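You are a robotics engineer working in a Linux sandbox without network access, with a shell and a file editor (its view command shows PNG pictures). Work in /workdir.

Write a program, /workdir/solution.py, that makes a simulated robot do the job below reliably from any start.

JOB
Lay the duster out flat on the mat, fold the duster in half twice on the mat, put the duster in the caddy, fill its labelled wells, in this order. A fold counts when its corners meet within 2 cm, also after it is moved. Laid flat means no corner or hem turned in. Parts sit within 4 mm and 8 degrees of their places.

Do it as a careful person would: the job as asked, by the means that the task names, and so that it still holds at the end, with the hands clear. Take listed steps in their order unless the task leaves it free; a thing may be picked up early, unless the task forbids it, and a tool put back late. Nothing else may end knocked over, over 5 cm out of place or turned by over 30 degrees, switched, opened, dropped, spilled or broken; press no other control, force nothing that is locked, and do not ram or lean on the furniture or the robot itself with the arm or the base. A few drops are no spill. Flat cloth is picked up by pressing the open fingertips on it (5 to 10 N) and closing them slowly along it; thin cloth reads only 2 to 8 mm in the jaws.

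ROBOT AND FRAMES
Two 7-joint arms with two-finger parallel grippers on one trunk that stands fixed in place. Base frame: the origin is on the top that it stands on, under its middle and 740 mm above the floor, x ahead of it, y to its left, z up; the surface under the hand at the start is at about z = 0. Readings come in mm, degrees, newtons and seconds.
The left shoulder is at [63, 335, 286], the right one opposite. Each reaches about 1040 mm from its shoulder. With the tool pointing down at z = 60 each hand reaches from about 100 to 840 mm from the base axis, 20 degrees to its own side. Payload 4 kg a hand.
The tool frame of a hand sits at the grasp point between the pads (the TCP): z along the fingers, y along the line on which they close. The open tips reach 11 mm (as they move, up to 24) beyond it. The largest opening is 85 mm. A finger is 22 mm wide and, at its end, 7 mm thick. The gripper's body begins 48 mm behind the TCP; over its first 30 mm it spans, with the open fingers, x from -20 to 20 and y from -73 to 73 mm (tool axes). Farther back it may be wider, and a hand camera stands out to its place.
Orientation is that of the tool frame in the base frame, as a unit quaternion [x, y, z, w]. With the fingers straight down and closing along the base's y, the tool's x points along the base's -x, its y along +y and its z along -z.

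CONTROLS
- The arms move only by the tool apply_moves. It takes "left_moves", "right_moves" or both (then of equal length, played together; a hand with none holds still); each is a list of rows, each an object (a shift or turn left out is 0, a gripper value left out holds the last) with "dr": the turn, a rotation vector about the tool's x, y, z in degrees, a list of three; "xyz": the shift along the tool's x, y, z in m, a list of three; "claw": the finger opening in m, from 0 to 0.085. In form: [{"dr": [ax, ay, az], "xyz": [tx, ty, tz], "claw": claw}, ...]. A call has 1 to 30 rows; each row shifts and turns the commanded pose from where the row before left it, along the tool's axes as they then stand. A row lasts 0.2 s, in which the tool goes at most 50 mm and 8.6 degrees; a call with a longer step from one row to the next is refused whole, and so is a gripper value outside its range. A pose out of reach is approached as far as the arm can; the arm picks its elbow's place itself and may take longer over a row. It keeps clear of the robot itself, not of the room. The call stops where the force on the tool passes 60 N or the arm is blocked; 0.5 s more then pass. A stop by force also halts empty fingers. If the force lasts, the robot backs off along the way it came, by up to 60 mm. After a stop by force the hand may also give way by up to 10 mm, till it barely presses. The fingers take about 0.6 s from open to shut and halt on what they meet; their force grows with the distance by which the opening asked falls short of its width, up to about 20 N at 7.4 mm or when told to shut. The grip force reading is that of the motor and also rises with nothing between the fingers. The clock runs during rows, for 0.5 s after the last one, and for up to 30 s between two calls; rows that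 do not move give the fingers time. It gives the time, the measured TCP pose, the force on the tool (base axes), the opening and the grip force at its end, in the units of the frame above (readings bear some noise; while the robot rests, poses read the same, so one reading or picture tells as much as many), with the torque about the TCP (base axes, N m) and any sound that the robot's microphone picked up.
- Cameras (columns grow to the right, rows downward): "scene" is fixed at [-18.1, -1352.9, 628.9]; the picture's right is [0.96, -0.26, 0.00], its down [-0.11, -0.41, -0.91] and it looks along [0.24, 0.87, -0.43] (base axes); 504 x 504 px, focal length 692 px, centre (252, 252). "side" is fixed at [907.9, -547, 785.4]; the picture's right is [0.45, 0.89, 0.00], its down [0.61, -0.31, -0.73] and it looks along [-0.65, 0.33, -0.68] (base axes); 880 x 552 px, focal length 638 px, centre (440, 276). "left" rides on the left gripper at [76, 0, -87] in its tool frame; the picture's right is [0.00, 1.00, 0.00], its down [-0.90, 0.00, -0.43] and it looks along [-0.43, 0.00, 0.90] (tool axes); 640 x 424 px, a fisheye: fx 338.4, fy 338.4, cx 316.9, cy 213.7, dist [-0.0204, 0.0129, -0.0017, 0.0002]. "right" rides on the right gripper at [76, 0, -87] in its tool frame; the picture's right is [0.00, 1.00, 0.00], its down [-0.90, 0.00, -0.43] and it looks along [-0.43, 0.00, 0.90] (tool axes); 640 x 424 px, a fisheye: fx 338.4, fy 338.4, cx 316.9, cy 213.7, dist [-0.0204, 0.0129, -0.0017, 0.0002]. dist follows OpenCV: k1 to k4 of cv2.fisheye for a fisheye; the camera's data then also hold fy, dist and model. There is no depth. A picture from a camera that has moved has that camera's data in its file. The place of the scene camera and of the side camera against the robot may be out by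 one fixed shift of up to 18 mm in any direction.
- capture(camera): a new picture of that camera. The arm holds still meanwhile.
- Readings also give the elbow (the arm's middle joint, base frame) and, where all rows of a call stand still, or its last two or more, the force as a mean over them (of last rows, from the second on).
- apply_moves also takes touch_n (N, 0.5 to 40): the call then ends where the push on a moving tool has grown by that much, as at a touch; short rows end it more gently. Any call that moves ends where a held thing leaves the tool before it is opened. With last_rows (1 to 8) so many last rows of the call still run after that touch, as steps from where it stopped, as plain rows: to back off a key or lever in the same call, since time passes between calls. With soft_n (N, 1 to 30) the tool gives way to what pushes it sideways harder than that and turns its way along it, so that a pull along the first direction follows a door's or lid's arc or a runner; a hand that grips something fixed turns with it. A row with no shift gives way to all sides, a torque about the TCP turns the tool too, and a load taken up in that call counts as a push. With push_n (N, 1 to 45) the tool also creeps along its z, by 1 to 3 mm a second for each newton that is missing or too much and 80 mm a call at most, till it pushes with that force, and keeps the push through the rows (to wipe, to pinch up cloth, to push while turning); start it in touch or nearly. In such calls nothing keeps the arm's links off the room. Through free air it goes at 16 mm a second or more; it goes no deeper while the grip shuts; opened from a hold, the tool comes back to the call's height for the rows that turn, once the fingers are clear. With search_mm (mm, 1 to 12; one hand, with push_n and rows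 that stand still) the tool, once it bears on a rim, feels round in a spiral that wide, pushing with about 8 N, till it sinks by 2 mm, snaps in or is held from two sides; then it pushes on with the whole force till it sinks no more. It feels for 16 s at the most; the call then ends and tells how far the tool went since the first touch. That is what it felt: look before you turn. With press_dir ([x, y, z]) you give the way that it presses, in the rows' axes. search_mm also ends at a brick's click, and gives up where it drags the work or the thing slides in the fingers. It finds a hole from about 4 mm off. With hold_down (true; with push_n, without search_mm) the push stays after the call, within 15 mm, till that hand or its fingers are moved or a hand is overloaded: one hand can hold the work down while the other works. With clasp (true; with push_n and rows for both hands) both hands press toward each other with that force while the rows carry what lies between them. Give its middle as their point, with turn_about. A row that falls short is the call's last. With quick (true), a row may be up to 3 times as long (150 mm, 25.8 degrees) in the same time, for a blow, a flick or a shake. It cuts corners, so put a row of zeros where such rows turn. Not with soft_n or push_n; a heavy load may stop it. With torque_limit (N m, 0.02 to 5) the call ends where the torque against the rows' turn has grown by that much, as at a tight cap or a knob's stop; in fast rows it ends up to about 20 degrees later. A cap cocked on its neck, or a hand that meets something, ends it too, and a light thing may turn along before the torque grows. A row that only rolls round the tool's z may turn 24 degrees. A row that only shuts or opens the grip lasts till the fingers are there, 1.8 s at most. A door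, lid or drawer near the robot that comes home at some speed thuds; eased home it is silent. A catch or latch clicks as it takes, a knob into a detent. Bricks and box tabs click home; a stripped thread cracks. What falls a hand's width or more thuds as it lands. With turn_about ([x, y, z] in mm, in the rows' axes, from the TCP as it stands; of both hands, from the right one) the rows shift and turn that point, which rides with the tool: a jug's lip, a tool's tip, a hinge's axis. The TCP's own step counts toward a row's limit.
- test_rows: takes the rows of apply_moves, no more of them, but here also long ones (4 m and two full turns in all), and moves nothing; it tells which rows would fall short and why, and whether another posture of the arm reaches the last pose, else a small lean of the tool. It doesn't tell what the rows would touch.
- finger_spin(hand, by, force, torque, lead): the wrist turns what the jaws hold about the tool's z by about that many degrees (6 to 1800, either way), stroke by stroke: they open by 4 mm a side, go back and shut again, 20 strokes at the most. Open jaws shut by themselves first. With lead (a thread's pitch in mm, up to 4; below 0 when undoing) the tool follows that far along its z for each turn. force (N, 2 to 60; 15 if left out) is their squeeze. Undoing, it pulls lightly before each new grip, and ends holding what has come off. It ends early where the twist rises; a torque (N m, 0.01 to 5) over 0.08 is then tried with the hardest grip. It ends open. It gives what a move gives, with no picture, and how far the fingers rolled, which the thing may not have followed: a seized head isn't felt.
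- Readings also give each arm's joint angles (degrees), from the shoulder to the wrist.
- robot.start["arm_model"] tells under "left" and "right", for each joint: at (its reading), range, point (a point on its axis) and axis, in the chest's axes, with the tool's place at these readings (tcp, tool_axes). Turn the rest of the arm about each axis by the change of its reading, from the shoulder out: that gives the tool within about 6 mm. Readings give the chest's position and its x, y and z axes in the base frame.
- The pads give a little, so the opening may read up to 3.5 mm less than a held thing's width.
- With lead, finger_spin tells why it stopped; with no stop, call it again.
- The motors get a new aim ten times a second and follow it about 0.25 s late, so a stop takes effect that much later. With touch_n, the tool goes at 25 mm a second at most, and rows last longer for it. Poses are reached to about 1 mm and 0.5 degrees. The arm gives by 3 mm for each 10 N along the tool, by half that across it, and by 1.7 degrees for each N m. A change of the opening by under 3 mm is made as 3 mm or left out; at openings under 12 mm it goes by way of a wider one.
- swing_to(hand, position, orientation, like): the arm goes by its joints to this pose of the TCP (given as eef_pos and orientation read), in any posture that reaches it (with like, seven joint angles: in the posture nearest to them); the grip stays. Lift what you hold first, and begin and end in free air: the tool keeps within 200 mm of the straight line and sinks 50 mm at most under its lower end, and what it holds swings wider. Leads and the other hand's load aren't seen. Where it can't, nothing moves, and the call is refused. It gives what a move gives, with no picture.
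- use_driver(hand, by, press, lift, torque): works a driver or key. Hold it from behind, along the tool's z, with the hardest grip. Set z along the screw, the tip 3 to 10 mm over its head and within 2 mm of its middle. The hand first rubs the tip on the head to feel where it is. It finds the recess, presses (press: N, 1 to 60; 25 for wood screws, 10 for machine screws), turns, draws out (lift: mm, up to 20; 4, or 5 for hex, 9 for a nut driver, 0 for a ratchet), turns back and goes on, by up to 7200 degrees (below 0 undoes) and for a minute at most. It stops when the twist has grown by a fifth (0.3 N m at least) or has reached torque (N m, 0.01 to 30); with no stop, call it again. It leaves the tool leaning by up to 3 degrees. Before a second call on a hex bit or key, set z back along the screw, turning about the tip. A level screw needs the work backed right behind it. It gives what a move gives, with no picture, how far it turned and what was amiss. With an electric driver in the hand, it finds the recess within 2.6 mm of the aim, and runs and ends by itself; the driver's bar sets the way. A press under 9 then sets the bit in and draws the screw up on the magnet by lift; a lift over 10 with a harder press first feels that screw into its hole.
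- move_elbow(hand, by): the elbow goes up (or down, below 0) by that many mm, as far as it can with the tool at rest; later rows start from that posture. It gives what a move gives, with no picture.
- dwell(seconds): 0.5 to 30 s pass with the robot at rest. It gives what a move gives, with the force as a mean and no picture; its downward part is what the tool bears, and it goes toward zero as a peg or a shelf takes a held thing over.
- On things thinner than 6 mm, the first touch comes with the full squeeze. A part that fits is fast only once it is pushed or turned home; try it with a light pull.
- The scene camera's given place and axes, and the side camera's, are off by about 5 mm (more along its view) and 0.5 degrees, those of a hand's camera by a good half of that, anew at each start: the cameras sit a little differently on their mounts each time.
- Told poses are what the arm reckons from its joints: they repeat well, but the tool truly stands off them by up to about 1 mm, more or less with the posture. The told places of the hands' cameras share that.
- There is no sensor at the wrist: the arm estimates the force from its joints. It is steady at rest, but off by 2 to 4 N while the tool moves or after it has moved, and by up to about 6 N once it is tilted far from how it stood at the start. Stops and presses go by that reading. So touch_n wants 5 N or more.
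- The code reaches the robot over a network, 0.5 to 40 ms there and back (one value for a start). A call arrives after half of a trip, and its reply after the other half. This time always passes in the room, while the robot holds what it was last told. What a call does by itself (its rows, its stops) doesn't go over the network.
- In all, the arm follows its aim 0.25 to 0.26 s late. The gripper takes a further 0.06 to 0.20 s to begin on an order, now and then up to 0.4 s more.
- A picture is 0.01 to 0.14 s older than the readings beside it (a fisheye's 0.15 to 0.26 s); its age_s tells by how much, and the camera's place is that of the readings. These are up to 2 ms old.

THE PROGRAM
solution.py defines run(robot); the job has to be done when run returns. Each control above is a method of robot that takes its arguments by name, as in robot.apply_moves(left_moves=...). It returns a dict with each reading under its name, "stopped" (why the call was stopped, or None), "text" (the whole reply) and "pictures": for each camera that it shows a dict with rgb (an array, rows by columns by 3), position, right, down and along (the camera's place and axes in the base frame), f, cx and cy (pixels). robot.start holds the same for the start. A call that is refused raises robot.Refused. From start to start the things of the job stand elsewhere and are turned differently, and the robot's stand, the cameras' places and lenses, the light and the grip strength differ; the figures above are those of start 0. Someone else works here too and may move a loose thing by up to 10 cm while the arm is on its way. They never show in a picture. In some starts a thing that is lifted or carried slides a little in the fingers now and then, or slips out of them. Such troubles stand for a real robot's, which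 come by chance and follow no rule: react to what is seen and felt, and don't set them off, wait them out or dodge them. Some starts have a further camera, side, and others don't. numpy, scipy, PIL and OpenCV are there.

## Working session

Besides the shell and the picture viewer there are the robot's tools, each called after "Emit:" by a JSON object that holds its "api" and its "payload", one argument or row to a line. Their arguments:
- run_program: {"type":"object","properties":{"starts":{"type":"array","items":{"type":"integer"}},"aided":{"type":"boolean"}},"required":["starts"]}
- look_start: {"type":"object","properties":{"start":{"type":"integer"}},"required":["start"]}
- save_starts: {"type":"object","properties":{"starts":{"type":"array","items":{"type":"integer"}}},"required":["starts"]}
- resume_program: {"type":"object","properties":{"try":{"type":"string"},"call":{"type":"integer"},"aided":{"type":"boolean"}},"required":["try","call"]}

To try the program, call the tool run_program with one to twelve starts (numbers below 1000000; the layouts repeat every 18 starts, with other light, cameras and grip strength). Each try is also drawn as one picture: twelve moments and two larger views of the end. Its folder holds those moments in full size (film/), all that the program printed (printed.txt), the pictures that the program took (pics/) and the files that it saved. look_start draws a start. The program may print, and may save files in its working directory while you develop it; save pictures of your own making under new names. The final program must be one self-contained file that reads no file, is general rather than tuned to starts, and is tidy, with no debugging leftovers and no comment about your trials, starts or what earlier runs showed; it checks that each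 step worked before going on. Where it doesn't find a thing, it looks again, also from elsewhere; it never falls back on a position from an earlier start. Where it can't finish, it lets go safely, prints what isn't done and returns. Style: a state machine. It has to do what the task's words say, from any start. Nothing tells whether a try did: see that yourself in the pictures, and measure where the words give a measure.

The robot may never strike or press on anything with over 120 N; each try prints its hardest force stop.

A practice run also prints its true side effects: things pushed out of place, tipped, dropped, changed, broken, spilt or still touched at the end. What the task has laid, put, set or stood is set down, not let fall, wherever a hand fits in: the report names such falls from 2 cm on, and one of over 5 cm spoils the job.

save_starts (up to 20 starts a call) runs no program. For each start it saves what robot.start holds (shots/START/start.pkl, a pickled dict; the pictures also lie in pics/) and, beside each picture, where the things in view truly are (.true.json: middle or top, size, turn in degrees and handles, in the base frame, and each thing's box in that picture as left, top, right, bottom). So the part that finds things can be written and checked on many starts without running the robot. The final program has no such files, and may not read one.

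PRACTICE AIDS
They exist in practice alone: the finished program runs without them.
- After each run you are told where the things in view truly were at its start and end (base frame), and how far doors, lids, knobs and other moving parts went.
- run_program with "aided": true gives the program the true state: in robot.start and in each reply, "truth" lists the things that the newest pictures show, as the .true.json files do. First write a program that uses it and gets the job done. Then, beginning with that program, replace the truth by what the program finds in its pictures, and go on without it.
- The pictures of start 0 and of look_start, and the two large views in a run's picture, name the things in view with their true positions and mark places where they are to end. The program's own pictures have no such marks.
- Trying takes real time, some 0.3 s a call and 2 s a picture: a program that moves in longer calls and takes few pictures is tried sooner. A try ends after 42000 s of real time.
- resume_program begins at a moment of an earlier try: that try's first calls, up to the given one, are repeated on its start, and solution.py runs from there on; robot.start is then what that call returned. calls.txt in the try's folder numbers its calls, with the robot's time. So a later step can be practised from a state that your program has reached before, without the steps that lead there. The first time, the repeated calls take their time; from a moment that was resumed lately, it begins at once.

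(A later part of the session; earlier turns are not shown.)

```bash
cd /workdir; cat src/p5_job.py; cat src/harness.py; cat build.py r2.sh l2.sh l3.sh sc.sh
```

```text
# ---------------------------------------------------------------- looking round

HOVER = 155.0                                  # a TCP height at which a hand clears all the items
HEAPED, RUMPLED, OPEN, FLAT, HALVED, QUARTERED, STOWED = range(7)


class Bench:
    """What is known of the things on the bench, and the ways to look at them."""

    def __init__(self, robot):
        self.arms = Arms(robot)
        self.mount = np.zeros(6)
        self.white = np.ones(3)
        self.caddy = None
        self.places = {}            # each item's foot and axis
        self.filled = []            # the items that stand in their wells
        self.stage = HEAPED         # how far the duster has got
        self.shape = None           # the duster as last seen
        self.lead = 45.0            # the heading of the folded duster's closed corner

    def view(self, picture=None):
        picture = picture or self.arms.robot.capture(camera="right")["pictures"]["right"]
        return View(picture, self.arms.frame, self.mount, self.white)

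    def view_from(self, *poses, **others):
        """Take the right hand, open, through the poses and look."""
        self.arms.move(right=[(*pose, 85) for pose in poses], rest=1, slack=40, **others)
        self.arms.raise_elbow("right")
        return self.view()

    def overhead(self, middle, height):
        """The pose from which the picture is centred on a place and the fingers hide little."""
        return by_camera(at(middle, height), down(90, -13))

    def ground(self, points):
        """The height of what a thing rests on at these places."""
        in_tray = np.abs(self.caddy.local(points)[..., :2]).max(-1) < Caddy.TRAY
        return np.where(in_tray, self.heap() - 8, np.where(self.caddy.distance(points) < 0, Caddy.TOP, 0.0))

    def heap(self):
        return {HEAPED: 56.0, STOWED: 22.0}.get(self.stage, 12.0)

    def first_look(self):
        """Find the caddy, learn from its wells how the camera sits, and give the pictures taken."""
        arms = self.arms
        aside = heading_of(arms.place("left") - arms.foot("left")) - 8
        parked = at(arms.foot("left") + along(aside) * 300, 330), down(aside)
        view, out = self.view(), heading_of(arms.place("right") - arms.foot("right"))
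        for turn, reach in ((0, 560), (30, 500), (-25, 500), (15, 400)):
            if find_wells(view):
                break
            view = self.view_from((at(arms.foot("right") + along(out + turn) * reach, 300), down(out + turn)),
                                  left=[parked])
        wells = find_wells(view)
        if not wells:
            raise Trouble("the caddy was not found")
        caddy = Caddy.through(wells)
        row = caddy.place(0, Caddy.ROW)
        out = heading_of(row - arms.foot("right"))
        ahead = out + wrap(caddy.heading - out, 180)
        pictures = [view.picture]
        for turn, height in ((-90, 150), (10, 300), (90, 150)):
            arms.go(right=(at(row, height), down(ahead + turn)), left=parked, rest=1)
            pictures.append(self.view().picture)
        self.mount, misfit = calibrate(pictures, arms.frame)
        wells = find_wells(self.view(pictures[-1]))
        if misfit > 0.8 or not wells:
            raise Trouble("the pictures of the wells do not agree")
        self.white = table_colour([self.view(picture) for picture in pictures[1:]], Caddy.through(wells))
        return pictures

    def find_frame(self, wells_picture):
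        """Find the mat and work in its frame from now on; give the picture that showed it."""
        arms = self.arms
        caddy = Caddy.through(find_wells(self.view(wells_picture)))
        toward = heading_of(caddy.middle)
        for ahead, left, height in ((270, 60, 470), (230, 110, 520), (330, 20, 520)):
            lookout = along(toward) * ahead + along(toward + 90) * left
            view = self.view_from(by_camera(at(lookout, height), down(toward + 90, -13)))
            mat = find_mat(view)
            if mat:
                toward = heading_of(caddy.middle - mat[0])
                arms.frame = Frame(mat[0], toward + wrap(mat[1] - toward, 90))
                self.caddy = Caddy.through(find_wells(self.view(wells_picture)))
                return view.picture
        raise Trouble("the mat was not found")

    def check_caddy(self, view):
        """Make sure from a view, or from others, where the caddy stands; True if it has not moved."""
        empty = [name for name in Caddy.WELLS if name not in self.filled]

        def in_place(view):
            wells = trace_wells(view, self.caddy)
            return sum(span(wells[name], self.caddy.well(name)) < 5 for name in empty if name in wells)

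        for side in (None, 0, 70, -70):
            if side is not None:
                view = self.view_from(self.overhead(self.caddy.place(side - 30, 130), 320))
            wells = {name: place for name, place in find_wells(view, 2).items() if name in empty}
            found = Caddy.through(wells) if len(wells) > 1 else None
            if in_place(view) >= min(2, len(empty)):
                self.caddy = found if len(wells) > 2 else self.caddy
                return True
            if found and abs(wrap(found.heading - self.caddy.heading)) < 45:
                for name in self.filled:
                    self.places[name] = at(found.well(name), Caddy.FLOOR), UP
                self.caddy = found
                return False
        raise Trouble("the caddy was not found")

    def find_items(self, views):
        """Find the items that are not in their wells, from more sides where the views leave doubt."""
        lookouts = [by_camera([470, 0, 340], down(10, 8)), by_camera([420, 150, 360], down(-60, 5)),
                    self.overhead([220, 60], 470), by_camera([560, 200, 330], down(20, 0)),
                    by_camera([330, -60, 330], down(70, 0))]
        missing = [name for name in ITEMS if name not in self.filled]
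        for count, lookout in enumerate(lookouts):
            views.append(self.view_from(lookout))
            for name in list(missing) if len(views) > 2 else ():
                foot, axis, score, lead = find_item(views[-3:], ITEMS[name], np.array([330.0, 80, 0]), 360, self.ground)
                if score > 0.33 and lead > 0.1 - 0.03 * count:
                    self.places[name] = foot, axis
                    missing.remove(name)
            if not missing:
                return
        raise Trouble(f"the {missing[0]} was not found")


# ---------------------------------------------------------------- moving the items

SPOTS = [np.array([u, v, 0.0]) for u in range(590, 220, -24) for v in range(-70, 330, 24)]


def in_the_way(foot):
    """Whether a thing at this place would hinder the work with the duster."""
    return foot[0] < 335 or foot[1] < 250


def upright_pose(hold, foot, camera):
    """The hand's pose in which an item, held so, stands on a place."""
    rot = down(camera, math.degrees(math.atan2(-hold[1][0], -hold[1][2])))
    return foot - rot.apply(hold[0]), rot


class Porter(Bench):
    """Takes the items with the right hand, carries them and stands them down.

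    A hold is an item's foot and axis in the tool frame.
    """

    def posts(self, but):
        """The things that the hand has to keep clear of, as upright posts."""
        posts = [(self.arms.foot("right"), 55, 340), (self.arms.frame.from_base([0, 0, 0]), 80, 900)]
        for name, (foot, axis) in self.places.items():
            item = ITEMS[name]
            if name != but and axis[2] > 0.7:
                posts.append((foot, item.width / 2, foot[2] + item.height + 2))
            elif name != but:
                posts += [(foot + axis * item.height * share, item.width / 2 + 4, foot[2] + item.width / 2)
                          for share in (0.1, 0.37, 0.63, 0.9)]
        return posts

    def room_at(self, pose, name, gap, hold=None):
        """How much room the right hand has at a pose, with the item in it if a hold is given."""
        hand = pose[0] + pose[1].apply(hand_points(round(gap)))
        load = [pose[0] + pose[1].apply(item_points(ITEMS[name], *hold))] if hold else []
        return min(room(np.vstack([hand, *load]), self.posts(name), self.caddy, self.heap()), hand[:, 2].min() + 14)

    def can_be_at(self, pose, name, least):
        """Whether the open hand has this much room at a pose, and gets there from above."""
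        return (self.room_at(pose, name, ITEMS[name].width + 20) > least
                and all(self.arms.reaches("right", (place, pose[1])) for place in (pose[0], at(pose[0], HOVER))))

    def grasps(self, name, for_well):
        """The ways to take an item, as (cost, pose)."""
        item, (foot, axis) = ITEMS[name], self.places[name]
        out = heading_of(foot - self.arms.foot("right"))
        if axis[2] > 0.7:
            best = self.caddy.heading + 20 if for_well else out
            return [(0.12 * lean + 0.02 * abs(wrap(out + turn - best)),
                     (foot + UP * item.grip, down(out + turn, lean)))
                    for lean in ((0,) if for_well else (0, 10, 20, 28, 36)) for turn in range(-135, 136, 15)]
        choices = []
        for lean, bank, side, share in itertools.product(range(-24, 45, 8), (0, -12, 12), (0, 180), (0.53, 0.68, 0.33)):
            rot = tip_over(heading_of(axis) + 90, bank) * down(heading_of(axis) + side, lean, heading_of(axis))
            middle = foot + axis * min(item.height * share, item.grip)
            floor = foot[2] - item.width / 2 + 3 + (item.width / 2 + 14) * abs(rot.apply([0, 1, 0])[2])
            back = max(0.0, (by_tips(at(middle, floor), rot, item.width)[0][2] - middle[2]) / -rot.apply(UP)[2])
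            cost = 0.2 * abs(lean - 28) + 0.3 * abs(bank) + side / 30 + 30 * abs(share - 0.53)
            choices.append((cost, (middle - rot.apply(UP) * back, rot)))
        return choices

    def grasp_pose(self, name, least, for_well=False):
        gap = ITEMS[name].width + 20
        choices = [(cost - min(self.room_at(pose, name, gap), 16), pose) for cost, pose in self.grasps(name, for_well)]
        return next((pose for _, pose in sorted(choices, key=lambda choice: choice[0])
                     if self.can_be_at(pose, name, least)), None)

    def free_spots(self, name):
        """Places where an item can stand, the best first."""
        others = self.posts(name)
        here = self.arms.place("right")
        free = [spot for spot in SPOTS if self.caddy.distance(spot) > 62
                and all(span(spot, foot) > radius + 52 for foot, radius, _ in others)]
        if self.stage == STOWED:
            return sorted(free, key=lambda spot: span(spot, here))
        return sorted(free, key=lambda spot: span(spot, here) + 2000 if in_the_way(spot)
                      else 2 * abs(spot[1] - min(310, 560 - spot[0] / 2)) - spot[0])

    def spot_pose(self, name, hold):
        """A pose in which the held item stands on a free place, or failing that lies there easy to take."""
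        arms = self.arms
        start = arms.pose("right")
        camera = attitude(start[1])[0]
        turns = sorted(range(-180, 180, 15), key=abs)
        spots = self.free_spots(name)
        standing = (upright_pose(hold, spot, camera + turn) for spot in spots for turn in turns)
        headings = (heading_of(spots[0] - arms.foot("right")) + side for side in (100, -100, 130, -130))
        yaws = [Rotation.from_euler("z", heading - heading_of(start[1].apply(hold[1])), degrees=True)
                for heading in headings]
        lying = ((at(spot, ITEMS[name].width / 2) - (yaw * start[1]).apply(hold[0] + hold[1] * 50), yaw * start[1])
                 for spot in spots if spot[1] < 280 for yaw in yaws)
        for pose in itertools.chain(standing, lying):
            if self.can_be_at(pose, name, 8) and self.room_at(pose, name, ITEMS[name].width, hold) > 12:
                way = arms.between("right", start, pose)
                if all(arms.reaches("right", way(share)) for share in (0.3, 0.55, 0.8)):
                    return pose
        raise Trouble(f"there is no free place for the {name}")

    def sight(self, name, grasp):
        """Look at an item from above the pose to take it in; True if it is where it was thought to be."""
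        item, (foot, axis) = ITEMS[name], self.places[name]
        above = at(grasp[0], HOVER + foot[2]), grasp[1]
        aside = above[0] + at(grasp[1].apply([50, 0, 0]), 0), grasp[1]
        roomy = self.room_at(aside, name, 85) > 10 and self.arms.reaches("right", aside)
        find = find_standing if axis[2] > 0.7 else find_lying
        middle = foot + axis * item.height / 2
        *place, score = find([self.view_from(aside if roomy else above)], item, middle, 110, self.ground)
        if score < 0.22:
            raise Trouble(f"the {name} is not where it was")
        self.places[name] = tuple(place)
        return span(place[0], foot) < 9 and place[1] @ axis > 0.98

    def take(self, name, pose):
        """Lower the hand round an item, grip it and give the hold."""
        arms, item = self.arms, ITEMS[name]
        arms.move(right=[(at(pose[0], HOVER + self.places[name][0][2]), pose[1], item.width + 20)])
        if arms.go(right=pose, step=10, touch_n=15):
            raise Trouble(f"the hand met something at the {name}")
        arms.go(right=pose)
        arms.go(right=(None, None, 0), rest=1)
        foot, axis = self.places[name]
        place, rot = arms.pose("right")
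        flat = np.array([1, 0, 1])
        hold = rot.inv().apply(foot - place) * flat, unit(rot.inv().apply(axis) * flat)
        return self.check_hold(name, hold)[0]

    def check_hold(self, name, hold):
        """Look how the item sits in the fingers; give the hold, whether it is as it was, and the view."""
        if abs(self.arms.gap("right") - ITEMS[name].width) > 5:
            raise Trouble(f"the {name} is not in the hand")
        view = self.view()
        seen = find_held(view, ITEMS[name], self.arms.pose("right"), hold)
        same = np.linalg.norm(seen[0] - hold[0]) < 4 and seen[1] @ hold[1] > math.cos(math.radians(4))
        return hold if same else seen, same, view

    def carry(self, name, hold, end):
        """Carry the held item to a little above a pose, as low as the things on the way allow."""
        arms, item = self.arms, ITEMS[name]
        start = arms.pose("right")
        base = max(start[0][2], end[0][2]) + 18
        bends = [np.array([u, v, 0.0]) for u in (230, 290, 360, 450) for v in (0, 120, 220, 290)]

        def length(bend):
            return span(start[0], bend) + span(bend, end[0])

        heights = (0, 24), (0, 10), (24, 10), (60, 10), (110, 10)
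        for (lift, margin), bend in itertools.product(heights, [None, *sorted(bends, key=length)[:9]]):
            way = [(at(place, base + lift), rot) for place, rot in (start, end)]
            if bend is not None:
                turned = arms.between("right", *way)(span(start[0], bend) / length(bend))[1]
                way.insert(1, (at(bend, base + lift), turned))
            least = min(margin, *(self.room_at(pose, name, item.width, hold) - 1 for pose in (way[0], way[-1])))
            if all(self.room_at(arms.between("right", *leg)(share), name, item.width, hold) > least
                   for leg in zip(way, way[1:]) for share in np.linspace(0, 1, 14)):
                break
        arms.move(right=[*way, (end[0] + UP * 18, end[1])], step=22, rest=1)

    def let_go(self, name):
        arms = self.arms
        arms.go(right=(None, None, ITEMS[name].width + 18), rest=1)
        arms.go(right=(at(arms.place("right"), HOVER), None), step=30)

    def stand_down(self, name, hold):
        """Stand the held item on a free place."""
        arms = self.arms
        pose = self.spot_pose(name, hold)
        self.carry(name, hold, pose)
        spot, upright = pose[0] + pose[1].apply(hold[0]), pose[1].apply(hold[1])[2] > 0.7
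        for _ in range(3):
            hold, same, _ = self.check_hold(name, hold)
            if same or not upright:
                break
            pose = upright_pose(hold, spot, attitude(pose[1])[0])
            arms.move(right=[(arms.place("right") + UP * 8, None), (pose[0] + UP * 12, pose[1])], step=15, rest=1)
        if not arms.go(right=(pose[0] + UP, pose[1]), step=5, touch_n=12):
            arms.settle("right")
        place, rot = arms.pose("right")
        self.places[name] = place + rot.apply(hold[0]), UP if upright else rot.apply(hold[1])
        self.let_go(name)

    def insert(self, name, hold):
        """Stand the held item in its well; False if it has slid in the fingers on the way."""
        arms, caddy, item = self.arms, self.caddy, ITEMS[name]
        beside = at(caddy.well(name) + along(caddy.heading + 90) * (50 + item.width / 2), 0)
        self.carry(name, hold, upright_pose(hold, beside, caddy.heading))
        hold, same, view = self.check_hold(name, hold)
        well = trace_disc(view, caddy.well(name), Caddy.WELLS[name][1])
        if not same or well is None:
            self.stand_down(name, hold)
            return False
        place, rot = upright_pose(hold, well, caddy.heading)
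        arms.move(right=[(at(arms.place("right"), place[2] + 14), rot), (place + UP * 14, rot)], step=15, rest=1)
        hold, same, _ = self.check_hold(name, hold)
        if not same:
            self.stand_down(name, hold)
            return False
        for height in (7, 4):
            arms.go(right=(place + UP * height, rot))
        seated = place[2] - Caddy.TOP + Caddy.FLOOR
        for _ in range(2):
            arms.go(right=(at(place, seated - 2), rot), step=4, touch_n=8)
            if arms.place("right")[2] > seated + 8:
                arms.call("apply_moves", right_moves=[{}] * 3, push_n=9, search_mm=5)
            if arms.place("right")[2] < seated + 8:
                self.places[name] = at(well, Caddy.FLOOR), UP
                self.let_go(name)
                return True
            arms.go(right=(place + UP * 5, rot))
        self.stand_down(name, self.check_hold(name, hold)[0])
        return False
import pickle, time, json, traceback
STATE=None
_log=open('log.txt','w')
def log(*a): print(*a,file=_log,flush=True)
np.set_printoptions(precision=1,suppress=True,linewidth=200)
_UV=Frame((110,-103,0),-45)
class Spy:
    def __init__(s,r): s.r=r; s.start=r.start; s.Refused=r.Refused; s.n=0; s.last=r.start; s.truth={}; s.note(r.start)
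    def note(s,L):
        for t in L.get('truth') or []: s.truth[t['name']+('_top' if 'top' in t else '')]=t
    def __getattr__(s,name):
        def f(**kw):
            if time.time()-T0>LIMIT or s.n>900: raise SystemError('harness limit')
            try: L=getattr(s.r,name)(**kw)
            except s.r.Refused as e:
                log('REFUSED',name,e); raise
            s.n+=1; s.note(L)
            if name=='capture':
                log(f'#{s.n} capture',kw['camera'],_dust(L)); _items(L,s)
                if False: json.dump(L['truth'],open(f'truth_{s.n:03d}.json','w'))
                return L
            if name=='test_rows': log(f'#{s.n} test',L['text'][:300]); return L
            s.last=L
            hs=[h for h in HANDS if h+'_moves' in kw or kw.get('hand')==h] or HANDS
            for h in hs:
                log(f"#{s.n} t={L['clock']:.1f} {name[:2]} {h[0]} {_UV.from_base(L[h+'_eef_pos'])} F={_UV.turn.inv().apply(L[h+'_wrist_force'])} gap={L[h+'_finger_gap']} J={np.round(L[h+'_joint angles']).astype(int)}",L['stopped'] or '')
            ex=[l for l in L['text'].split('\n') if not re.match(r'(clock|left_|right_|chest|truth)',l)]
            ex=' '.join(ex).strip()
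            if ex: log('     >',ex[:400])
            d=_dust(L)
            if d and d!=getattr(s,'_d',None) : log('     ',d)
            s.__dict__['_d']=d
            return L
        if name.startswith('_'): raise AttributeError(name)
        return f
import re
def _items(L,s):
    seen=s.__dict__.setdefault('_i',{})
    for t in L.get('truth') or []:
        if any(k in t['name'] for k in('oil','polish','grease','brush')) or t['name']=='caddy' and 'centre' in t:
            now=(_UV.from_base(t['centre']),t.get('tilt',0)); was=seen.get(t['name'])
            if was is None or np.abs(was[0]-now[0]).max()>2 or abs(was[1]-now[1])>2: log('      true',t['name'],now[0],'tilt',now[1]); seen[t['name']]=now
def _dust(L):
    for t in L.get('truth') or []:
        if t['name']=='duster':
            c=np.array(t['own_corners']);d=c[:,None]-c[None]
            return f"own {np.round(_UV.from_base(c)).astype(int).tolist()} D {np.linalg.norm(d[...,:2],axis=-1).max():.0f}/{np.linalg.norm(d,axis=-1).max():.0f} open {t['lies_open']} top {t['top_z']}"
    return ''
STOP=None; FIRST=None; NOREC=True
def _wrap(name):
    f=globals()[name]
    def g(*a,**k):
        r=f(*a,**k)
        if name=='find_cloth' and r is not None: log('   cloth',np.round(r.corners[:,:2]).astype(int).tolist(),'sides',r.sides,'area',round(r.area/360**2,3),'blunt',r.bluntness)
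        elif name in('find_standing','find_lying'): log('  ',name[5:],a[1].width,r[0],round(heading_of(r[1])),round(r[2],2))
        elif name=='find_held': log('   held',a[1].width,r[0],'was',a[3][0],'tilt',round(math.degrees(math.atan2(r[1][0],-r[1][2])-math.atan2(a[3][1][0],-a[3][1][2])),1))
        elif name=='trace_disc':
            if sys._getframe(1).f_code.co_name not in('<dictcomp>','trace_wells'): log('   disc',a[1],r)
        else: log('  ',name,r)
        return r
    globals()[name]=g
import sys
for _n in('find_cloth','cloth_tip','find_standing','find_lying','find_held','trace_disc','calibrate','find_mat'): _wrap(_n)
def _dump(job):
    d={k:v for k,v in job.__dict__.items() if k not in('arms',)}
    def pl(v): return ('obj',type(v).__name__,v.__dict__) if type(v).__name__ in('Caddy','Shape') else v
    return {k:pl(v) for k,v in d.items()},job.arms.frame.__dict__,job.model
def make(robot):
    robot=Spy(robot); state='survey'
    if STATE:
        state,n,(d,fr,model)=pickle.loads(STATE); robot.start.update(model); robot.n=n
    job=Job(robot); job.model={k:robot.start[k] for k in('arm_model','chest position')}
    if STATE:
        for k,v in d.items():
            if isinstance(v,tuple) and v and isinstance(v[0],str) and v[0]=='obj': o=object.__new__(globals()[v[1]]); o.__dict__=v[2]; v=o
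            setattr(job,k,v)
        job.arms.frame.__dict__=fr
        if 'lead' not in d and job.stage: job.stage+=1
    for nm in [n for n in STATES if hasattr(job,n)]:
        def w(f=getattr(job,nm),nm=nm):
            log(f'== {nm} after call {robot.n} rt={time.time()-T0:.0f} cpu={time.process_time():.0f}')
            d=_dump(job); d=({k:v for k,v in d[0].items() if not callable(v) and k!='troubles'},)+d[1:]
            pickle.dump((nm,robot.n,d),open(f'state_{robot.n:03d}_{nm}.pkl','wb'))
            if nm==STOP or nm=='recover' and STOP and NOREC: return 'done'
            try: return f()
            except Trouble as t:
                log('!! TROUBLE',t)
                for c in ('side','right'):
                    if SNAP and c in CAMS: robot.capture(camera=c)
                raise
        setattr(job,nm,w)
    return job,FIRST or state
SNAP=False; LIMIT=2600; CAMS=['right']
STATES=['recover','survey','park','smooth','lay_anew','check','spread','fold_once','fold_twice','put_in','fill']
T0=time.time()
def run(robot):
    if 'side' in robot.start.get('pictures',{}) or STATE: CAMS.append('side')
    job,state=make(robot)
    try: job.run(state)
    except Trouble: pass
    except Exception: log(traceback.format_exc())
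    log(f'== end rt={time.time()-T0:.0f}')
def resume(robot,n=None):
    CAMS.append('side'); job,state=make(robot); job.arms.robot.n=n or job.arms.robot.n; return job,job.arms
def guarded(f):
    def run(robot):
        try: f(robot)
        except Exception: log(traceback.format_exc())
    return run
import sys,glob,os,pickle,re
# usage: build.py final | dev [harness] [state.pkl]
parts=''.join(open(f).read().rstrip('\n')+'\n\n\n' for f in sorted(glob.glob('/workdir/src/p*.py'))).rstrip('\n')+'\n'
open('/workdir/main.py','w').write(parts)
if sys.argv[1]=='final': out=parts
else:
    out=parts+'\n\n'+open('/workdir/src/harness.py').read()
    st=open(sys.argv[3],'rb').read() if len(sys.argv)>3 else None
    out+=f'\nSTATE={st!r}\n'
    if len(sys.argv)>2 and sys.argv[2]!='-': out+=open(sys.argv[2]).read()
open('/workdir/solution.py','w').write(out)
compile(out,'solution.py','exec')
# build for a fold-2 resume: r2.sh RUN CALL [stop]
python build.py dev - $(ls runs/$1/state_$(printf %03d $2)_*.pkl | tail -1) && sed -i "s/^STOP=None/STOP=\"${3:-put_in}\"/" solution.py
# compact fold-2 trace: corners, top, gaps
for r in "$@"; do echo "--- $r"; awk '/== fold_twice/{p=1} /== (put_in|recover|end)/{if(p)exit} p{ if($0~/ ap l /){l=$0; sub(/.*gap=/,"",l); sub(/ .*/,"",l)} if($0~/ ap r /){r=$0; sub(/.*ap r /,"",r); g=r; sub(/ F=.*/,"",r); sub(/.*gap=/,"",g); sub(/ .*/,"",g)} if($0~/own \[\[/&&$0!~/capture/){o=$0; sub(/.*own /,"",o); sub(/ open [0-9.]*/,"",o); print " " o " L" l " R" g " " r} if($0~/PAT|^!!|cloth_tip|cloth \[/)print }' runs/$r/log.txt | sed -E 's/, /,/g; s/ +/ /g; s/\[ /[/g'; done
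R=${1:-$(ls runs | tail -1)}; grep -v -E 'true|capture|joints allow' runs/$R/log.txt | sed -E 's/ +/ /g; s/, /,/g; s/\[ /[/g; s/J=\[[^]]*\]//; s/F=\[[^]]*\]//; s/ open [0-9.]*//' | cut -c1-150
# cloth summary: last own-corner reading before each cloth finding / state
for r in "$@"; do echo "--- $r"; awk '/own \[\[/{sub(/.*own /,""); o=$0} /^   cloth \[/{gsub(/ +/," "); print "   saw" substr($0,7); print "   own " o} /^==/{if($2!="park"&&$2!="fill")print $2,$5,$6} /^!!/{print}' runs/$r/log.txt | sed -E 's/, /,/g; s/\[ /[/g; s/ open.*//; s/area.*blunt/b/' | cut -c1-170; done
```

```bash
cd /workdir; head -c 29000 src/p6_states.py
```

```text
# ---------------------------------------------------------------- the job

FLAT_MIDDLE = (83.0, 46.0)                     # where the flat duster clears the robot's feet
STROKES = down(5, 16, 85), down(45, 28, 35), down(0), down(0, 5)      # how the hands reach its corners
READY = {"right": ([135, 20, 150], down(45, 15, 85), 0), "left": ([0, 250, 170], down(0), 0)}
LEFT_ASIDE = [-70, 270, 300], down(0), 85
STEPS = "spread", "lay_anew", "smooth", "fold_once", "fold_twice", "put_in", "fill"      # for each stage
TWO_LAYERS = 2.8                               # the least opening of jaws that hold both layers of the strip
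MOST_STEPS = 150
MOST_TROUBLES = 25


class Job(Porter):
    """The state machine.  Each state does one step, checks it and names the next state."""

    def run(self, state="survey"):
        troubles = collections.Counter()
        for _ in range(MOST_STEPS):
            try:
                state = getattr(self, state)()
            except Trouble as trouble:
                print(f"{state}: {trouble}")
                troubles[state] += 1
                if troubles[state] > (MOST_TROUBLES if state in ("park", "fill") else 4):
                    break
                state = "recover"
            if state == "done":
                break
        self.finish(state == "done")

    def survey(self):
        """Find the caddy, the mat and the items."""
        self.arms.frame = Frame()
        pictures = self.first_look()
        pictures.append(self.find_frame(pictures[-1]))
        self.arms.raise_elbow("left", 20)
        self.find_items([self.view(pictures[2]), self.view(pictures[-1])])
        return "choose"

    def choose(self):
        """Name the step that is due."""
        if self.to_park():
            return "park"
        return "check" if len(self.filled) == len(ITEMS) else STEPS[self.stage]

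    def recover(self):
        """Put down what the hands hold, and look where everything is."""
        self.clear_hands()
        if self.caddy is None:
            return "survey"
        views = [self.view_from(by_camera([420, 150, 360], down(-60, 5)), left=[LEFT_ASIDE]),
                 self.view_from(self.overhead([220, 60], 470))]
        self.check_caddy(views[1])
        self.find_items(views)
        if self.stage != STOWED:
            self.find_stage()
        return "choose"

    def check(self):
        """See that the duster lies in the tray and each item stands in its well."""
        views = [self.view_from(self.overhead(self.caddy.place(ahead, 60), 330)) for ahead in (-80, 40)]
        for name, item in ITEMS.items():
            top = dataclasses.replace(item, bands=item.bands[-1:] if name != "polish" else (("blue", 26, 46, 26, True),))
            score = find_standing(views, top, self.caddy.well(name), 8, lambda feet: Caddy.FLOOR)[2]
            if score < 0.15:
                self.filled.remove(name)
                raise Trouble(f"the {name} is not seen in its well")
        return "done"

    def finish(self, done):
        """Take the hands clear, and say what is left undone."""
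        try:
            self.clear_hands()
        except Trouble as trouble:
            print(f"the hands may not be clear: {trouble}")
        steps = {FLAT: "lay the duster flat", HALVED: "fold it once", QUARTERED: "fold it again",
                 STOWED: "put it in the caddy"}
        left = [step for stage, step in steps.items() if self.stage < stage]
        left += [f"put the {name} in its well" for name in Caddy.WELLS if name not in self.filled]
        print("The job is done." if done else "Not done: " + ", ".join(left or ["the last check"]) + ".")

    def clear_hands(self):
        """Set down an item or lay down the duster, open the hands and raise them."""
        arms = self.arms
        gripping = [hand for hand in HANDS if arms.gap(hand) > 0.7 and arms.now[hand + "_grip_force"] > 8]
        if "right" in gripping and arms.gap("right") > 18:
            arms.settle("right")
        elif gripping and self.stage < QUARTERED and max(arms.place(hand)[2] for hand in gripping) > 140:
            lowered = {"left": ([-20, 260, 40], down(0)), "right": ([0, 60, 40], down(0))}
            if "left" not in gripping:
                arms.go(left=LEFT_ASIDE, slack=60)
            elif "right" not in gripping:
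                arms.go(right=([330, -40, 300], down(0)), slack=60)
            arms.go(**{hand: lowered[hand] for hand in gripping}, step=25, slack=60)
        arms.jaws(**{hand: min(85, arms.gap(hand) + 22) for hand in HANDS})
        arms.go(**{hand: (at(arms.place(hand), max(HOVER + 30, arms.place(hand)[2])), None) for hand in HANDS},
                step=30, slack=60)

    # ---- the items

    def to_park(self):
        """The items that have to be stood somewhere else first."""
        return [name for name, (foot, axis) in self.places.items() if name not in self.filled
                and (axis[2] < 0.7 or foot[2] > 8 or in_the_way(foot) and self.stage != STOWED)]

    def park(self):
        """Stand one item that has fallen, or is in the duster's way, on a free place."""
        waiting = sorted(self.to_park(), key=lambda name: -self.places[name][0][1])
        for least, name in itertools.product((12, 1, -4), waiting):
            grasp = self.grasp_pose(name, least)
            if grasp:
                if self.sight(name, grasp):
                    self.stand_down(name, self.take(name, self.grasp_pose(name, least) or grasp))
                return "choose"
        raise Trouble(f"the {waiting[0]} cannot be reached")

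    def fill(self):
        """Stand the next item in its well."""
        name = next(name for name in Caddy.WELLS if name not in self.filled)
        grasp = self.grasp_pose(name, 3, for_well=True)
        for_well = grasp is not None
        grasp = grasp or self.grasp_pose(name, 1) or self.grasp_pose(name, -4)
        if grasp is None:
            raise Trouble(f"the {name} cannot be reached")
        if self.sight(name, grasp):
            hold = self.take(name, self.grasp_pose(name, 1, for_well) or grasp)
            if not for_well:
                self.stand_down(name, hold)
            elif self.insert(name, hold):
                self.filled.append(name)
        return "choose"

    # ---- looking at the duster

    def holding(self, *hands):
        for hand in hands:
            if self.arms.gap(hand) < 0.7:
                raise Trouble(f"the {hand} hand has no cloth")

    def see_cloth(self, middle, height, reach=300):
        """Take the left hand aside and look down on the duster."""
        view = self.view_from(self.overhead(middle, height), left=[LEFT_ASIDE])
        for hand in HANDS:
            self.arms.raise_elbow(hand, 20)
        self.shape = find_cloth(view, at(middle, 0), reach, MAT_TOP + 3)
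        if self.shape is None:
            raise Trouble("the duster was not found")

    def overhang(self):
        """How far the duster, as last seen, reaches over the tray's walls."""
        return np.abs(self.caddy.local(self.shape.outline)[:, :2]).max() - Caddy.TRAY

    def find_stage(self):
        """Look for the duster on the whole bench and tell from its shape how far it has got."""
        self.see_cloth([280, 30], 500, 480)
        if self.stage == HEAPED and self.overhang() < 60:
            return
        self.see_cloth(np.clip(self.shape.middle[:2], [90, -60], [520, 135]), 480 if self.stage < HALVED else 360, 380)
        if self.stage >= HALVED and self.shape.measures(*QUARTER):
            self.stage = STOWED if self.overhang() < 3 else QUARTERED
        elif self.stage >= FLAT and self.shape.measures(*HALF):
            self.stage = HALVED
        else:
            self.stage = OPEN if self.shape.lies_open() else RUMPLED

    def tray_corners(self):
        """Look into the tray; give the duster's two corners on the mat's side in the tray's frame."""
        for _ in range(2):
            view = self.view_from(by_camera(self.caddy.place(-20, 30, 300), down(self.caddy.heading + 15, -12)))
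            if self.check_caddy(view):
                break
        caddy = self.caddy
        tips = [cloth_tip(view, caddy.place(-85, side * 85), 62, 8, caddy.heading + side * 135) for side in (1, -1)]
        if any(tip is None for tip in tips):
            raise Trouble("the duster's corners were not found")
        return [caddy.local(tip) for tip in tips]

    # ---- laying it flat

    def spread(self):
        """Lift the duster out of the tray by two neighbouring corners and lay it out."""
        arms = self.arms
        left, right = self.tray_corners()
        arms.raise_elbow("right", 20)
        caddy = self.caddy
        place = caddy.place(max(right[0] + 18, -92), max(right[1] + 22, -85), 8)
        rot = down(caddy.heading + 20, 10, caddy.heading)
        arms.move(right=[(*by_tips(place + UP * 60, rot, 24), 24), by_tips(place, rot, 24)])
        arms.pinch(["right"], 24, 7)
        self.holding("right")
        reach = CLOTH - 24 - (caddy.local(place)[1] - right[1])
        for lean in range(14, 36, 4):
            rot = down(caddy.heading, -lean)
            off_wall = 2 + 11 / math.cos(math.radians(lean)) + 22 * math.tan(math.radians(lean))
            place = caddy.place(max(left[0] + 12, off_wall - Caddy.TRAY), min(left[1] - 22, 80), 8)
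            if arms.reaches("left", (at(place, 100), rot)):
                break
        reach -= left[1] - caddy.local(place)[1] + 4
        arms.move(left=[(place + [-110, 50, 200], rot, 38), by_tips(place + UP * 60, rot, 38), by_tips(place, rot, 38)])
        arms.pinch(["left"], 38, 7)
        self.holding(*HANDS)
        arms.shift(left=UP * 75, right=UP * 75, step=25, rest=2)
        self.holding(*HANDS)
        level = (arms.place("left") + arms.place("right"))[1] / 2
        arms.move(step=30, rest=5, **both([
            side_by_side([370, 0.7 * level + 15, 206], -90, 220, down(0, -22), down(20, 10, 0)),
            side_by_side([345, 0.3 * level + 50, 336], -90, reach - 25, down(0, -26), down(22)),
            side_by_side([330, 75, 396], -90, reach - 4, *HANGING)]))
        return self.lay_out(reach)

    def lay_anew(self):
        """Take a duster that lies badly by the ends of one hem and lay it out again."""
        arms = self.arms
        ends = self.shape.neighbours()
        if ends is None:
            raise Trouble("no corners of the duster were found")
        poses = {hand: by_tips(at(end, 6), down(0), 30) for hand, end in zip(("right", "left"), ends)}
        free = [hand for hand, pose in poses.items() if arms.reaches(hand, pose) and self.room_at(pose, None, 30) > -26
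                and self.caddy.distance(pose[0]) > 35]
        if not free:
            raise Trouble("the duster's corners cannot be reached")
        arms.move(**{hand: [(at(poses[hand][0], 190), down(0), 30 * (len(free) - 1)), poses[hand]] for hand in free})
        if len(free) == 1:
            hand, = free
            way = at({"left": [-40, 325], "right": [60, 100]}[hand] - poses[hand][0][:2], 0)
            arms.drag(**{hand: unit(way) * min(130, np.linalg.norm(way))})
            arms.shift(**{hand: UP * 130})
            self.see_cloth([110, 100], 500, 380)
            return "lay_anew"
        arms.pinch(HANDS, 30)
        arms.shift(left=UP * 60, right=UP * 60, step=25, rest=2)
        self.holding(*HANDS)
        width = min(max(span(*ends) - 8, 200), CLOTH - 54)
        arms.move(step=30, **both([side_by_side([120, 110, 190], -90, width, down(-15, 10, 180), down(20, 10, 100)),
                                   side_by_side([330, 75, 396], -90, width, *HANGING)]))
        arms.move(touch_n=8, rest=4, **both([side_by_side([330, 75, 396], -90, CLOTH - 52, *HANGING)]))
        return self.lay_out(span(*map(arms.tips, HANDS)))

    def lay_out(self, reach):
        """Lower the hanging duster onto its hem and draw it down over the mat."""
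        arms = self.arms
        self.holding(*HANDS)
        arms.move(step=25, **both([
            side_by_side([330, 75, 346], -90, reach - 4, down(-10, 26, 175), down(25, 5, 90)),
            side_by_side([305, 74, 328], -90, reach - 2, down(-10, 24, 175), down(26, 8, 95)),
            side_by_side([250, 72, 304], -90, reach, down(-10, 22, 175), down(28, 12, 100)),
            side_by_side([95, 65, 146], -90, reach + 3, down(-15, 10, 180), down(35, 25, 100))]))
        arms.move(step=20, **both([side_by_side([-62, 50, 12], -90, reach, down(-20, 5, 90), down(30, 15, 85))]))
        arms.jaws(left=35, right=35)
        arms.shift(left=[10, 10, 120], right=[10, -5, 120])
        self.see_cloth([90, 45], 480)
        if not self.shape.lies_open():
            raise Trouble("the duster does not lie open")
        self.stage = OPEN
        return "choose"

    def smooth(self):
        """Draw opposite corners to their places with the fingertips, till the duster lies flat and square."""
        sides, patience = [], 3
        for _ in range(14):
            shape = self.shape
            shifts = at(FLAT_MIDDLE, shape.corners[0, 2]) + OUTWARD * (CLOTH / 2 - 2) - shape.corners
            misses = np.linalg.norm(shifts, axis=1)
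            if shape.measures(CLOTH - 4, CLOTH - 4, 6) and misses.max() < 13:
                self.stage = FLAT
                return "choose"
            if not shape.measures(CLOTH, CLOTH, 120):
                break
            sides.append(shape.sides)
            longest = np.max(sides[-3:], axis=0)
            if len(sides) >= patience and longest.min() < CLOTH - 20:
                blunt = max((longest.argmin(), (longest.argmin() + 1) % 4), key=lambda end: shape.bluntness[end])
                self.stroke({blunt: ([55, 55, 0], -OUTWARD[blunt] * 70)})
                sides, patience = [], 5
            else:
                pair = (0, 2) if misses[::2].max() > misses[1::2].max() else (1, 3)
                self.stroke({i: ([24, 15, 0], shifts[i] * min(1, 60 / misses[i])) for i in pair})
            self.see_cloth([90, 45], 480)
        print("smooth: the duster does not lie flat")
        self.stage = RUMPLED
        return "choose"

    def stroke(self, strokes):
        """Draw the duster along by some corners, each given with how far inside it to press, and the shift.

        Drawn outward, a corner pulls the cloth flat; drawn inward, it rolls out what is turned under.
        """
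        arms, ways, shifts = self.arms, {}, {}
        for i, (inside, shift) in strokes.items():
            hand = "right" if i < 2 else "left"
            pose = by_tips(at(self.shape.corners[i] - OUTWARD[i] * inside, 6), STROKES[i])
            ways[hand], shifts[hand] = [READY[hand], (pose[0] + UP * 70, pose[1]), pose], shift
        arms.move(**ways)
        arms.drag(**shifts)
        arms.move(**{hand: [(arms.place(hand) + UP * 80, None), READY[hand]] for hand in ways})

    # ---- folding it and putting it away

    def fold_once(self):
        """Lift the duster by the ends of its middle line and lay the two halves down together."""
        arms, corners = self.arms, self.shape.corners
        ends = (corners[0] + corners[3]) / 2, (corners[1] + corners[2]) / 2
        heading, distance = heading_of(ends[1] - ends[0]), span(*ends) - 56
        middle, rot = sum(ends) / 2, down(heading)
        places = [middle + along(heading) * side * distance / 2 for side in (-1, 1)]
        arms.go(right=(at(places[1], 170), rot, 36), left=(at(places[0] + [15, 60, 0], 190), rot, 36))
        arms.go(**{hand: by_tips(at(place, 6), rot, 36) for hand, place in zip(HANDS, places)})
        arms.pinch(HANDS, 36)
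        self.holding(*HANDS)

        def line(*places):
            return both(side_by_side(place, 0, distance - 2, down(0), down(0)) for place in np.array(places, float))

        arms.move(step=25, rest=4, **line((102, middle[1], 60), (106, middle[1], 195)))
        self.holding(*HANDS)
        arms.move(step=20, **line((92, 15, 195), (90, 20, 170), (88, 60, 150), (86, 90, 120),
                                  (84, 150, 65), (84, 208, 12)))
        arms.jaws(left=36, right=36)
        arms.shift(left=UP * 90, right=UP * 90)
        self.see_cloth([90, 135], 330)
        if not self.shape.measures(*HALF):
            raise Trouble("the first fold is not even")
        self.stage = HALVED
        return "choose"

    def take_strip_end(self):
        """Push the strip's near end up between the fingers, at its hems and at its fold."""
        arms, corners = self.arms, self.shape.corners
        outward = heading_of(corners[2] + corners[1] - corners[3] - corners[0])
        levels = max(corners[2, 1] - 13, corners[1, 1] + 163), corners[1, 1] + 21
        places = {hand: self.shape.end_at(level) - along(outward) * inside
                  for hand, level, inside in zip(HANDS, levels, (21, 14))}
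        rots = {hand: tip_over(90, lean) * down(88 + outward, 8, outward) for hand, lean in zip(HANDS, (3, -4))}

        def over(hand, height, aside=0):
            return *by_tips(places[hand] + [0, aside, height], rots[hand], 54), 54

        arms.move(left=[([90, 250, 220], down(60), 54), over("left", 100, 15)],
                  right=[over("right", 120), over("right", 100)])
        empty = HANDS
        for _ in range(3):
            arms.move(**{hand: [over(hand, 40), over(hand, 9)] for hand in empty})
            arms.pinch(empty, 54, inward=-along(outward))
            empty = [hand for hand in HANDS if arms.gap(hand) < TWO_LAYERS]
            if not empty:
                return
            arms.jaws(**{hand: 30 for hand in empty})
        raise Trouble("both layers of the strip's end could not be taken")

    def strip_end(self, middle, outward):
        """Look for the strip's loose end; give its corner at the hems and the direction along it."""
        view = self.view()
        hem, fold = (cloth_tip(view, at(middle, 0) + [0, side * 88, 0], 55, z, heading_of([outward, side]))
                     for side, z in ((-1, 5), (1, 10)))
        if hem is None or fold is None:
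            raise Trouble("the strip's loose end was not found")
        return at(hem, 0), along(heading_of(fold - hem))

    def fold_twice(self):
        """Lift the strip by one end, lay half of it down and lay the other half back over that."""
        arms, corners = self.arms, self.shape.corners
        self.take_strip_end()
        grips = {hand: at(arms.tips(hand), 0) + along(0) * (DRAW + slack) for hand, slack in zip(HANDS, (14, 0))}
        levels = {hand: grips[hand][1] - corners[1, 1] - 2 for hand in HANDS}

        def lead(places, inward, way):
            arms.move(step=20, rest=2, **{hand: [strip_pose(hand, places[hand] + inward * back, z, lean)
                                                 for back, z, lean in way] for hand in HANDS})
            self.holding(*HANDS)

        lead(grips, along(180), TAKE_UP)
        hem, sideways = self.strip_end((corners[0] + corners[3]) / 2 + [DRAW, 0, 0], -1)
        tails = {hand: np.clip(CLOTH - span(grips[hand], hem + sideways * levels[hand]), 12, 45) for hand in HANDS}
        log("   tails", tails)
        lead({hand: at(grips[hand] * [0, 1, 0] + [200 + 25 - tails[hand], 0, 0], 0) for hand in HANDS}, along(180), HANG)
        hem, sideways = self.strip_end([200, 135], 1)
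        inward = np.cross(UP, sideways)
        marks = {hand: hem + sideways * levels[hand] for hand in HANDS}
        lead({hand: marks[hand] + inward * tails[hand] for hand in HANDS}, inward, LAY_BACK)
        arms.jaws(left=36, right=36)
        arms.move(step=10, **{hand: [by_tips(marks[hand] + inward * back + UP * 14, across(-5, lean), 36)
                                     for back in (tails[hand], -10)] for hand, lean in zip(HANDS, (4, -3))})
        arms.shift(left=[0, 30, 90], right=[0, 0, 70])
        self.lead = 135.0
        self.see_cloth([105, 135], 300)
        if not self.shape.measures(*QUARTER):
            raise Trouble("the second fold is not even")
        self.stage = QUARTERED
        return "choose"

    def put_in(self):
        """Take the folded duster by its closed corner, which ties all the layers, and draw it into the tray."""
        arms, shape = self.arms, self.shape
        self.check_caddy(self.view_from(self.overhead(self.caddy.place(-90, 130), 300)))
        caddy = self.caddy
        corner = shape.corners[np.argmax(shape.corners @ along(self.lead))]
        outward = heading_of(corner - shape.middle) - 45
        place = at(corner - along(outward) * 10 - along(outward + 90) * 20, 0 if caddy.distance(corner) > 0 else 4)
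        rot = down(outward + 90, 12, outward)
        arms.move(right=[(*by_tips(place + UP * 90, rot, 52), 52), by_tips(place + UP * 14, rot, 52)])
        arms.pinch(["right"], 52, inward=-along(outward))
        way = [(np.array([205.0, 195, 30]), -10), (np.array([255.0, 145, 40]), -30)]
        way += [(caddy.place(ahead, left, z), caddy.heading + turn) for ahead, left, z, turn in INTO_TRAY]
        onward = along(caddy.heading - 45)
        way = [step for step in way[:-1] if (step[0] - place) @ onward > 20] + way[-1:]
        for part in way[:2], way[2:-3], way[2:][-3:]:
            self.holding("right")
            if part:
                arms.move(right=[by_tips(tips, down(turn + 90, 18, turn)) for tips, turn in part], step=20)
                self.lead = 22 + part[-1][1] * 0.75 if arms.gap("right") > 0.7 else self.lead - 15
        arms.jaws(right=25)
        arms.shift(right=along(caddy.heading - 90) * 15 + UP * 80)
        self.see_cloth(caddy.place(0, 30)[:2], 330, 250)
        if self.overhang() > 3 or not self.shape.measures(*QUARTER):
            raise Trouble("the duster does not lie folded in the tray")
        self.stage = STOWED
        return "choose"


def run(robot):
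    Job(robot).run()
```

```bash
cd /workdir; diff keep/src_129/p4_cloth.py src/p4_cloth.py; diff keep/src_129/p6_states.py src/p6_states.py; sh l2.sh 129_start9 135_start9 2>/dev/null| head -60; ls runs | tail -40 | tr '\n' ' '
```

```text
92,96c92,96
< # The second fold turns the strip's end over like a page.  Each entry gives the fingertips' distance along
< # the strip (from where they took it, then from where they leave it), their height and the hands' lean.
< DRAW = 100
< PAGE_UP = (6, 14, 6), (DRAW, 28, 0), (94, 38, 0), (66, 68, 0), (22, 96, -2), (-36, 110, -7)
< PAGE_DOWN = (82, 98, -10), (28, 60, -12), (2, 20, -10)
---
> # The ways of the strip's held end in the second fold: how far back along the strip, how high, and the hands' lean.
> DRAW = 40
> TAKE_UP = (DRAW - 6, 14, 6), (0, 24, 3), (25, 65, 0), (120, 150, 0)
> HANG = (60, 300, 0), (-20, 355, 0), (-20, 338, 0), (15, 318, 0), (60, 280, 0), (125, 205, 0)
> LAY_BACK = (158, 160, 0), (150, 140, 0), (100, 112, 0), (48, 68, 3), (16, 36, 5), (0, 17, 6)
99,100c99,100
< def page_pose(hand, place, height, lean):
<     """A hand's pose over a place while it turns the page; the hands lean apart."""
---
> def strip_pose(hand, place, height, lean):
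>     """A hand's pose over a place while both hold the strip's end; they lean apart."""
304c304
<         middle, rot = sum(ends) / 2 + along(heading - 90) * 3.5, down(heading)
---
>         middle, rot = sum(ends) / 2, down(heading)
314c314
<         arms.move(step=25, rest=4, **line((90, middle[1], 100), (90, middle[1], 195)))
---
>         arms.move(step=25, rest=4, **line((102, middle[1], 60), (106, middle[1], 195)))
316c316
<         arms.move(step=20, **line((90, 15, 195), (90, 20, 170), (88, 60, 150), (86, 90, 120),
---
>         arms.move(step=20, **line((92, 15, 195), (90, 20, 170), (88, 60, 150), (86, 90, 120),
349a350,358
>     def strip_end(self, middle, outward):
>         """Look for the strip's loose end; give its corner at the hems and the direction along it."""
>         view = self.view()
>         hem, fold = (cloth_tip(view, at(middle, 0) + [0, side * 88, 0], 55, z, heading_of([outward, side]))
>                      for side, z in ((-1, 5), (1, 10)))
>         if hem is None or fold is None:
>             raise Trouble("the strip's loose end was not found")
>         return at(hem, 0), along(heading_of(fold - hem))
> 
351c360
<         """Hold the strip's near end by both corners, draw it clear of the trunk and turn it over onto the far end."""
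---
>         """Lift the strip by one end, lay half of it down and lay the other half back over that."""
354,364c363,373
<         grips = {hand: at(arms.tips(hand), 0) + along(0) * slack for hand, slack in zip(HANDS, (14, 0))}
<         arms.move(**{hand: [page_pose(hand, grips[hand] + along(0) * out, z, lean) for out, z, lean in PAGE_UP]
<                      for hand in HANDS}, step=20, rest=1)
<         self.holding(*HANDS)
<         view = self.view()
<         fold, hem = (cloth_tip(view, corners[i] + along(0) * DRAW, 50, z, side) for i, z, side in ((3, 10, 135), (0, 5, -135)))
<         if hem is None or fold is None:
<             raise Trouble("the strip's far end was not found")
<         sideways, inward = (along(heading_of(fold - hem) - turn) for turn in (0, 90))
<         marks = {hand: at(hem, 0) + sideways * (grips[hand][1] - corners[1, 1] - 2) for hand in HANDS}
<         tails = {hand: np.clip(CLOTH - span(grips[hand] + along(0) * DRAW, marks[hand]), 12, 45) for hand in HANDS}
---
>         grips = {hand: at(arms.tips(hand), 0) + along(0) * (DRAW + slack) for hand, slack in zip(HANDS, (14, 0))}
>         levels = {hand: grips[hand][1] - corners[1, 1] - 2 for hand in HANDS}
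> 
>         def lead(places, inward, way):
>             arms.move(step=20, rest=2, **{hand: [strip_pose(hand, places[hand] + inward * back, z, lean)
>                                                  for back, z, lean in way] for hand in HANDS})
>             self.holding(*HANDS)
> 
>         lead(grips, along(180), TAKE_UP)
>         hem, sideways = self.strip_end((corners[0] + corners[3]) / 2 + [DRAW, 0, 0], -1)
>         tails = {hand: np.clip(CLOTH - span(grips[hand], hem + sideways * levels[hand]), 12, 45) for hand in HANDS}
366,371c375,382
<         arms.move(**{hand: [page_pose(hand, marks[hand] + inward * (tails[hand] + out), z, lean)
<                             for out, z, lean in PAGE_DOWN] for hand in HANDS}, step=20)
<         arms.jaws(left=44, right=44)
<         arms.move(step=10, **{hand: [by_tips(marks[hand] + inward * out + UP * 13, across(5, lean), 44)
<                                      for out in (tails[hand] - 2, -12)] for hand, lean in zip(HANDS, (4, -3))})
<         arms.call("apply_moves", left_moves=[{}] * 10, right_moves=[{}] * 10, push_n=12)
---
>         lead({hand: at(grips[hand] * [0, 1, 0] + [200 + 25 - tails[hand], 0, 0], 0) for hand in HANDS}, along(180), HANG)
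>         hem, sideways = self.strip_end([200, 135], 1)
>         inward = np.cross(UP, sideways)
>         marks = {hand: hem + sideways * levels[hand] for hand in HANDS}
>         lead({hand: marks[hand] + inward * tails[hand] for hand in HANDS}, inward, LAY_BACK)
>         arms.jaws(left=36, right=36)
>         arms.move(step=10, **{hand: [by_tips(marks[hand] + inward * back + UP * 14, across(-5, lean), 36)
>                                      for back in (tails[hand], -10)] for hand, lean in zip(HANDS, (4, -3))})
373c384
<         self.lead = 45.0
---
>         self.lead = 135.0
--- 129_start9
 [[-101,45,5],[260,45,2],[268,53,1],[-93,53,3]] D 369/369 top 18.0 L54.4 R54.4 [254.6 68.5 119.6]
 [[-101,45,5],[260,45,2],[268,53,1],[-93,53,3]] D 369/369 top 17.0 L54.4 R54.4 [255.3 69.5 30. ]
 [[-99,42,5],[235,50,7],[235,57,2],[-92,51,3]] D 335/335 top 20.0 L6.8 R3.6 [236.6 71. 28. ]
 [[-8,42,4],[191,48,113],[192,54,108],[-1,51,3]] D 200/227 top 123.0 L6.4 R3.2 [188.4 68.9 134. ]
 cloth_tip [3.9 216.4 10. ]
 cloth_tip [-4.2 42.8 5. ]
 [[-19,45,8],[20,40,24],[21,47,18],[-8,52,3]] D 40/42 top 37.0 L6.0 R3.2 [15.6 60.4 43.7]
 [[-19,45,4],[10,48,44],[20,48,30],[-8,52,3]] D 39/50 top 44.0 L44.0 R43.6 [15.6 60.2 43.8]
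 [[-18,37,3],[-21,33,20],[-1,37,23],[-7,47,3]] D 20/26 top 37.0 L44.0 R43.6 [-14.3 63.9 35.7]
 [[-18,37,5],[-18,35,23],[1,40,21],[-8,47,3]] D 20/25 top 26.0 L45.6 R44.4 [-14.4 64.5 28.7]
 [[-18,36,3],[-21,30,20],[-1,37,23],[-8,46,3]] D 20/26 top 23.0 L44.0 R43.6 [-15.1 64.3 95.9]
 cloth [[-25,26],[166,51],[134,235],[-54,201]] sides [192.6 187.3 190.9 177.4] area 0.269 blunt [11.4 14.2 15.8 13.6]
--- 135_start9
 [[-101,45,5],[260,45,2],[268,53,1],[-93,53,3]] D 369/369 top 18.0 L54.4 R54.4 [254.6 68.5 119.6]
 [[-101,45,5],[260,45,2],[268,53,1],[-93,53,3]] D 369/369 top 17.0 L54.4 R54.4 [255.3 69.5 30. ]
 [[-100,44,5],[226,50,8],[226,57,3],[-93,52,3]] D 326/326 top 19.0 L6.8 R3.6 [228.7 71.2 27.5]
 [[-69,45,4],[145,50,153],[146,57,148],[-61,52,3]] D 215/261 top 164.0 L4.4 R3.2 [144.3 70.4 173.2]
 cloth_tip [-65.5 45.3 5. ]
 cloth_tip [-56.4 219.9 10. ]
 [[192,20,3],[71,51,210],[71,57,205],[214,52,3]] D 143/252 top 223.0 L4.4 R3.2 [70.3 71.1 230. ]
 cloth_tip [190.5 19.3 5. ]
 cloth_tip [198.9 203.7 10. ]
 [[198,21,3],[150,23,38],[150,30,32],[218,55,3]] D 75/83 top 48.0 L4.4 R3.2 [151.1 43.3 57.4]
!! TROUBLE a move fell short of its pose
099_start3 099_start4 099_start8 099_start9 100_start11 101_start11 102_start11 103_start9 104_start11 105_start11 106_start11 107_start11 108_start9 109_start11 110_start9 111_start11 112_start11 113_start11 114_start9 115_start11 116_start11 117_start11 118_start9 119_start11 120_start9 121_start11 122_start9 123_start9 124_start1 125_start9 126_start1 127_start9 128_start1 129_start9 130_start1 131_start9 132_start9 133_start9 134_start9 135_start9 
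```

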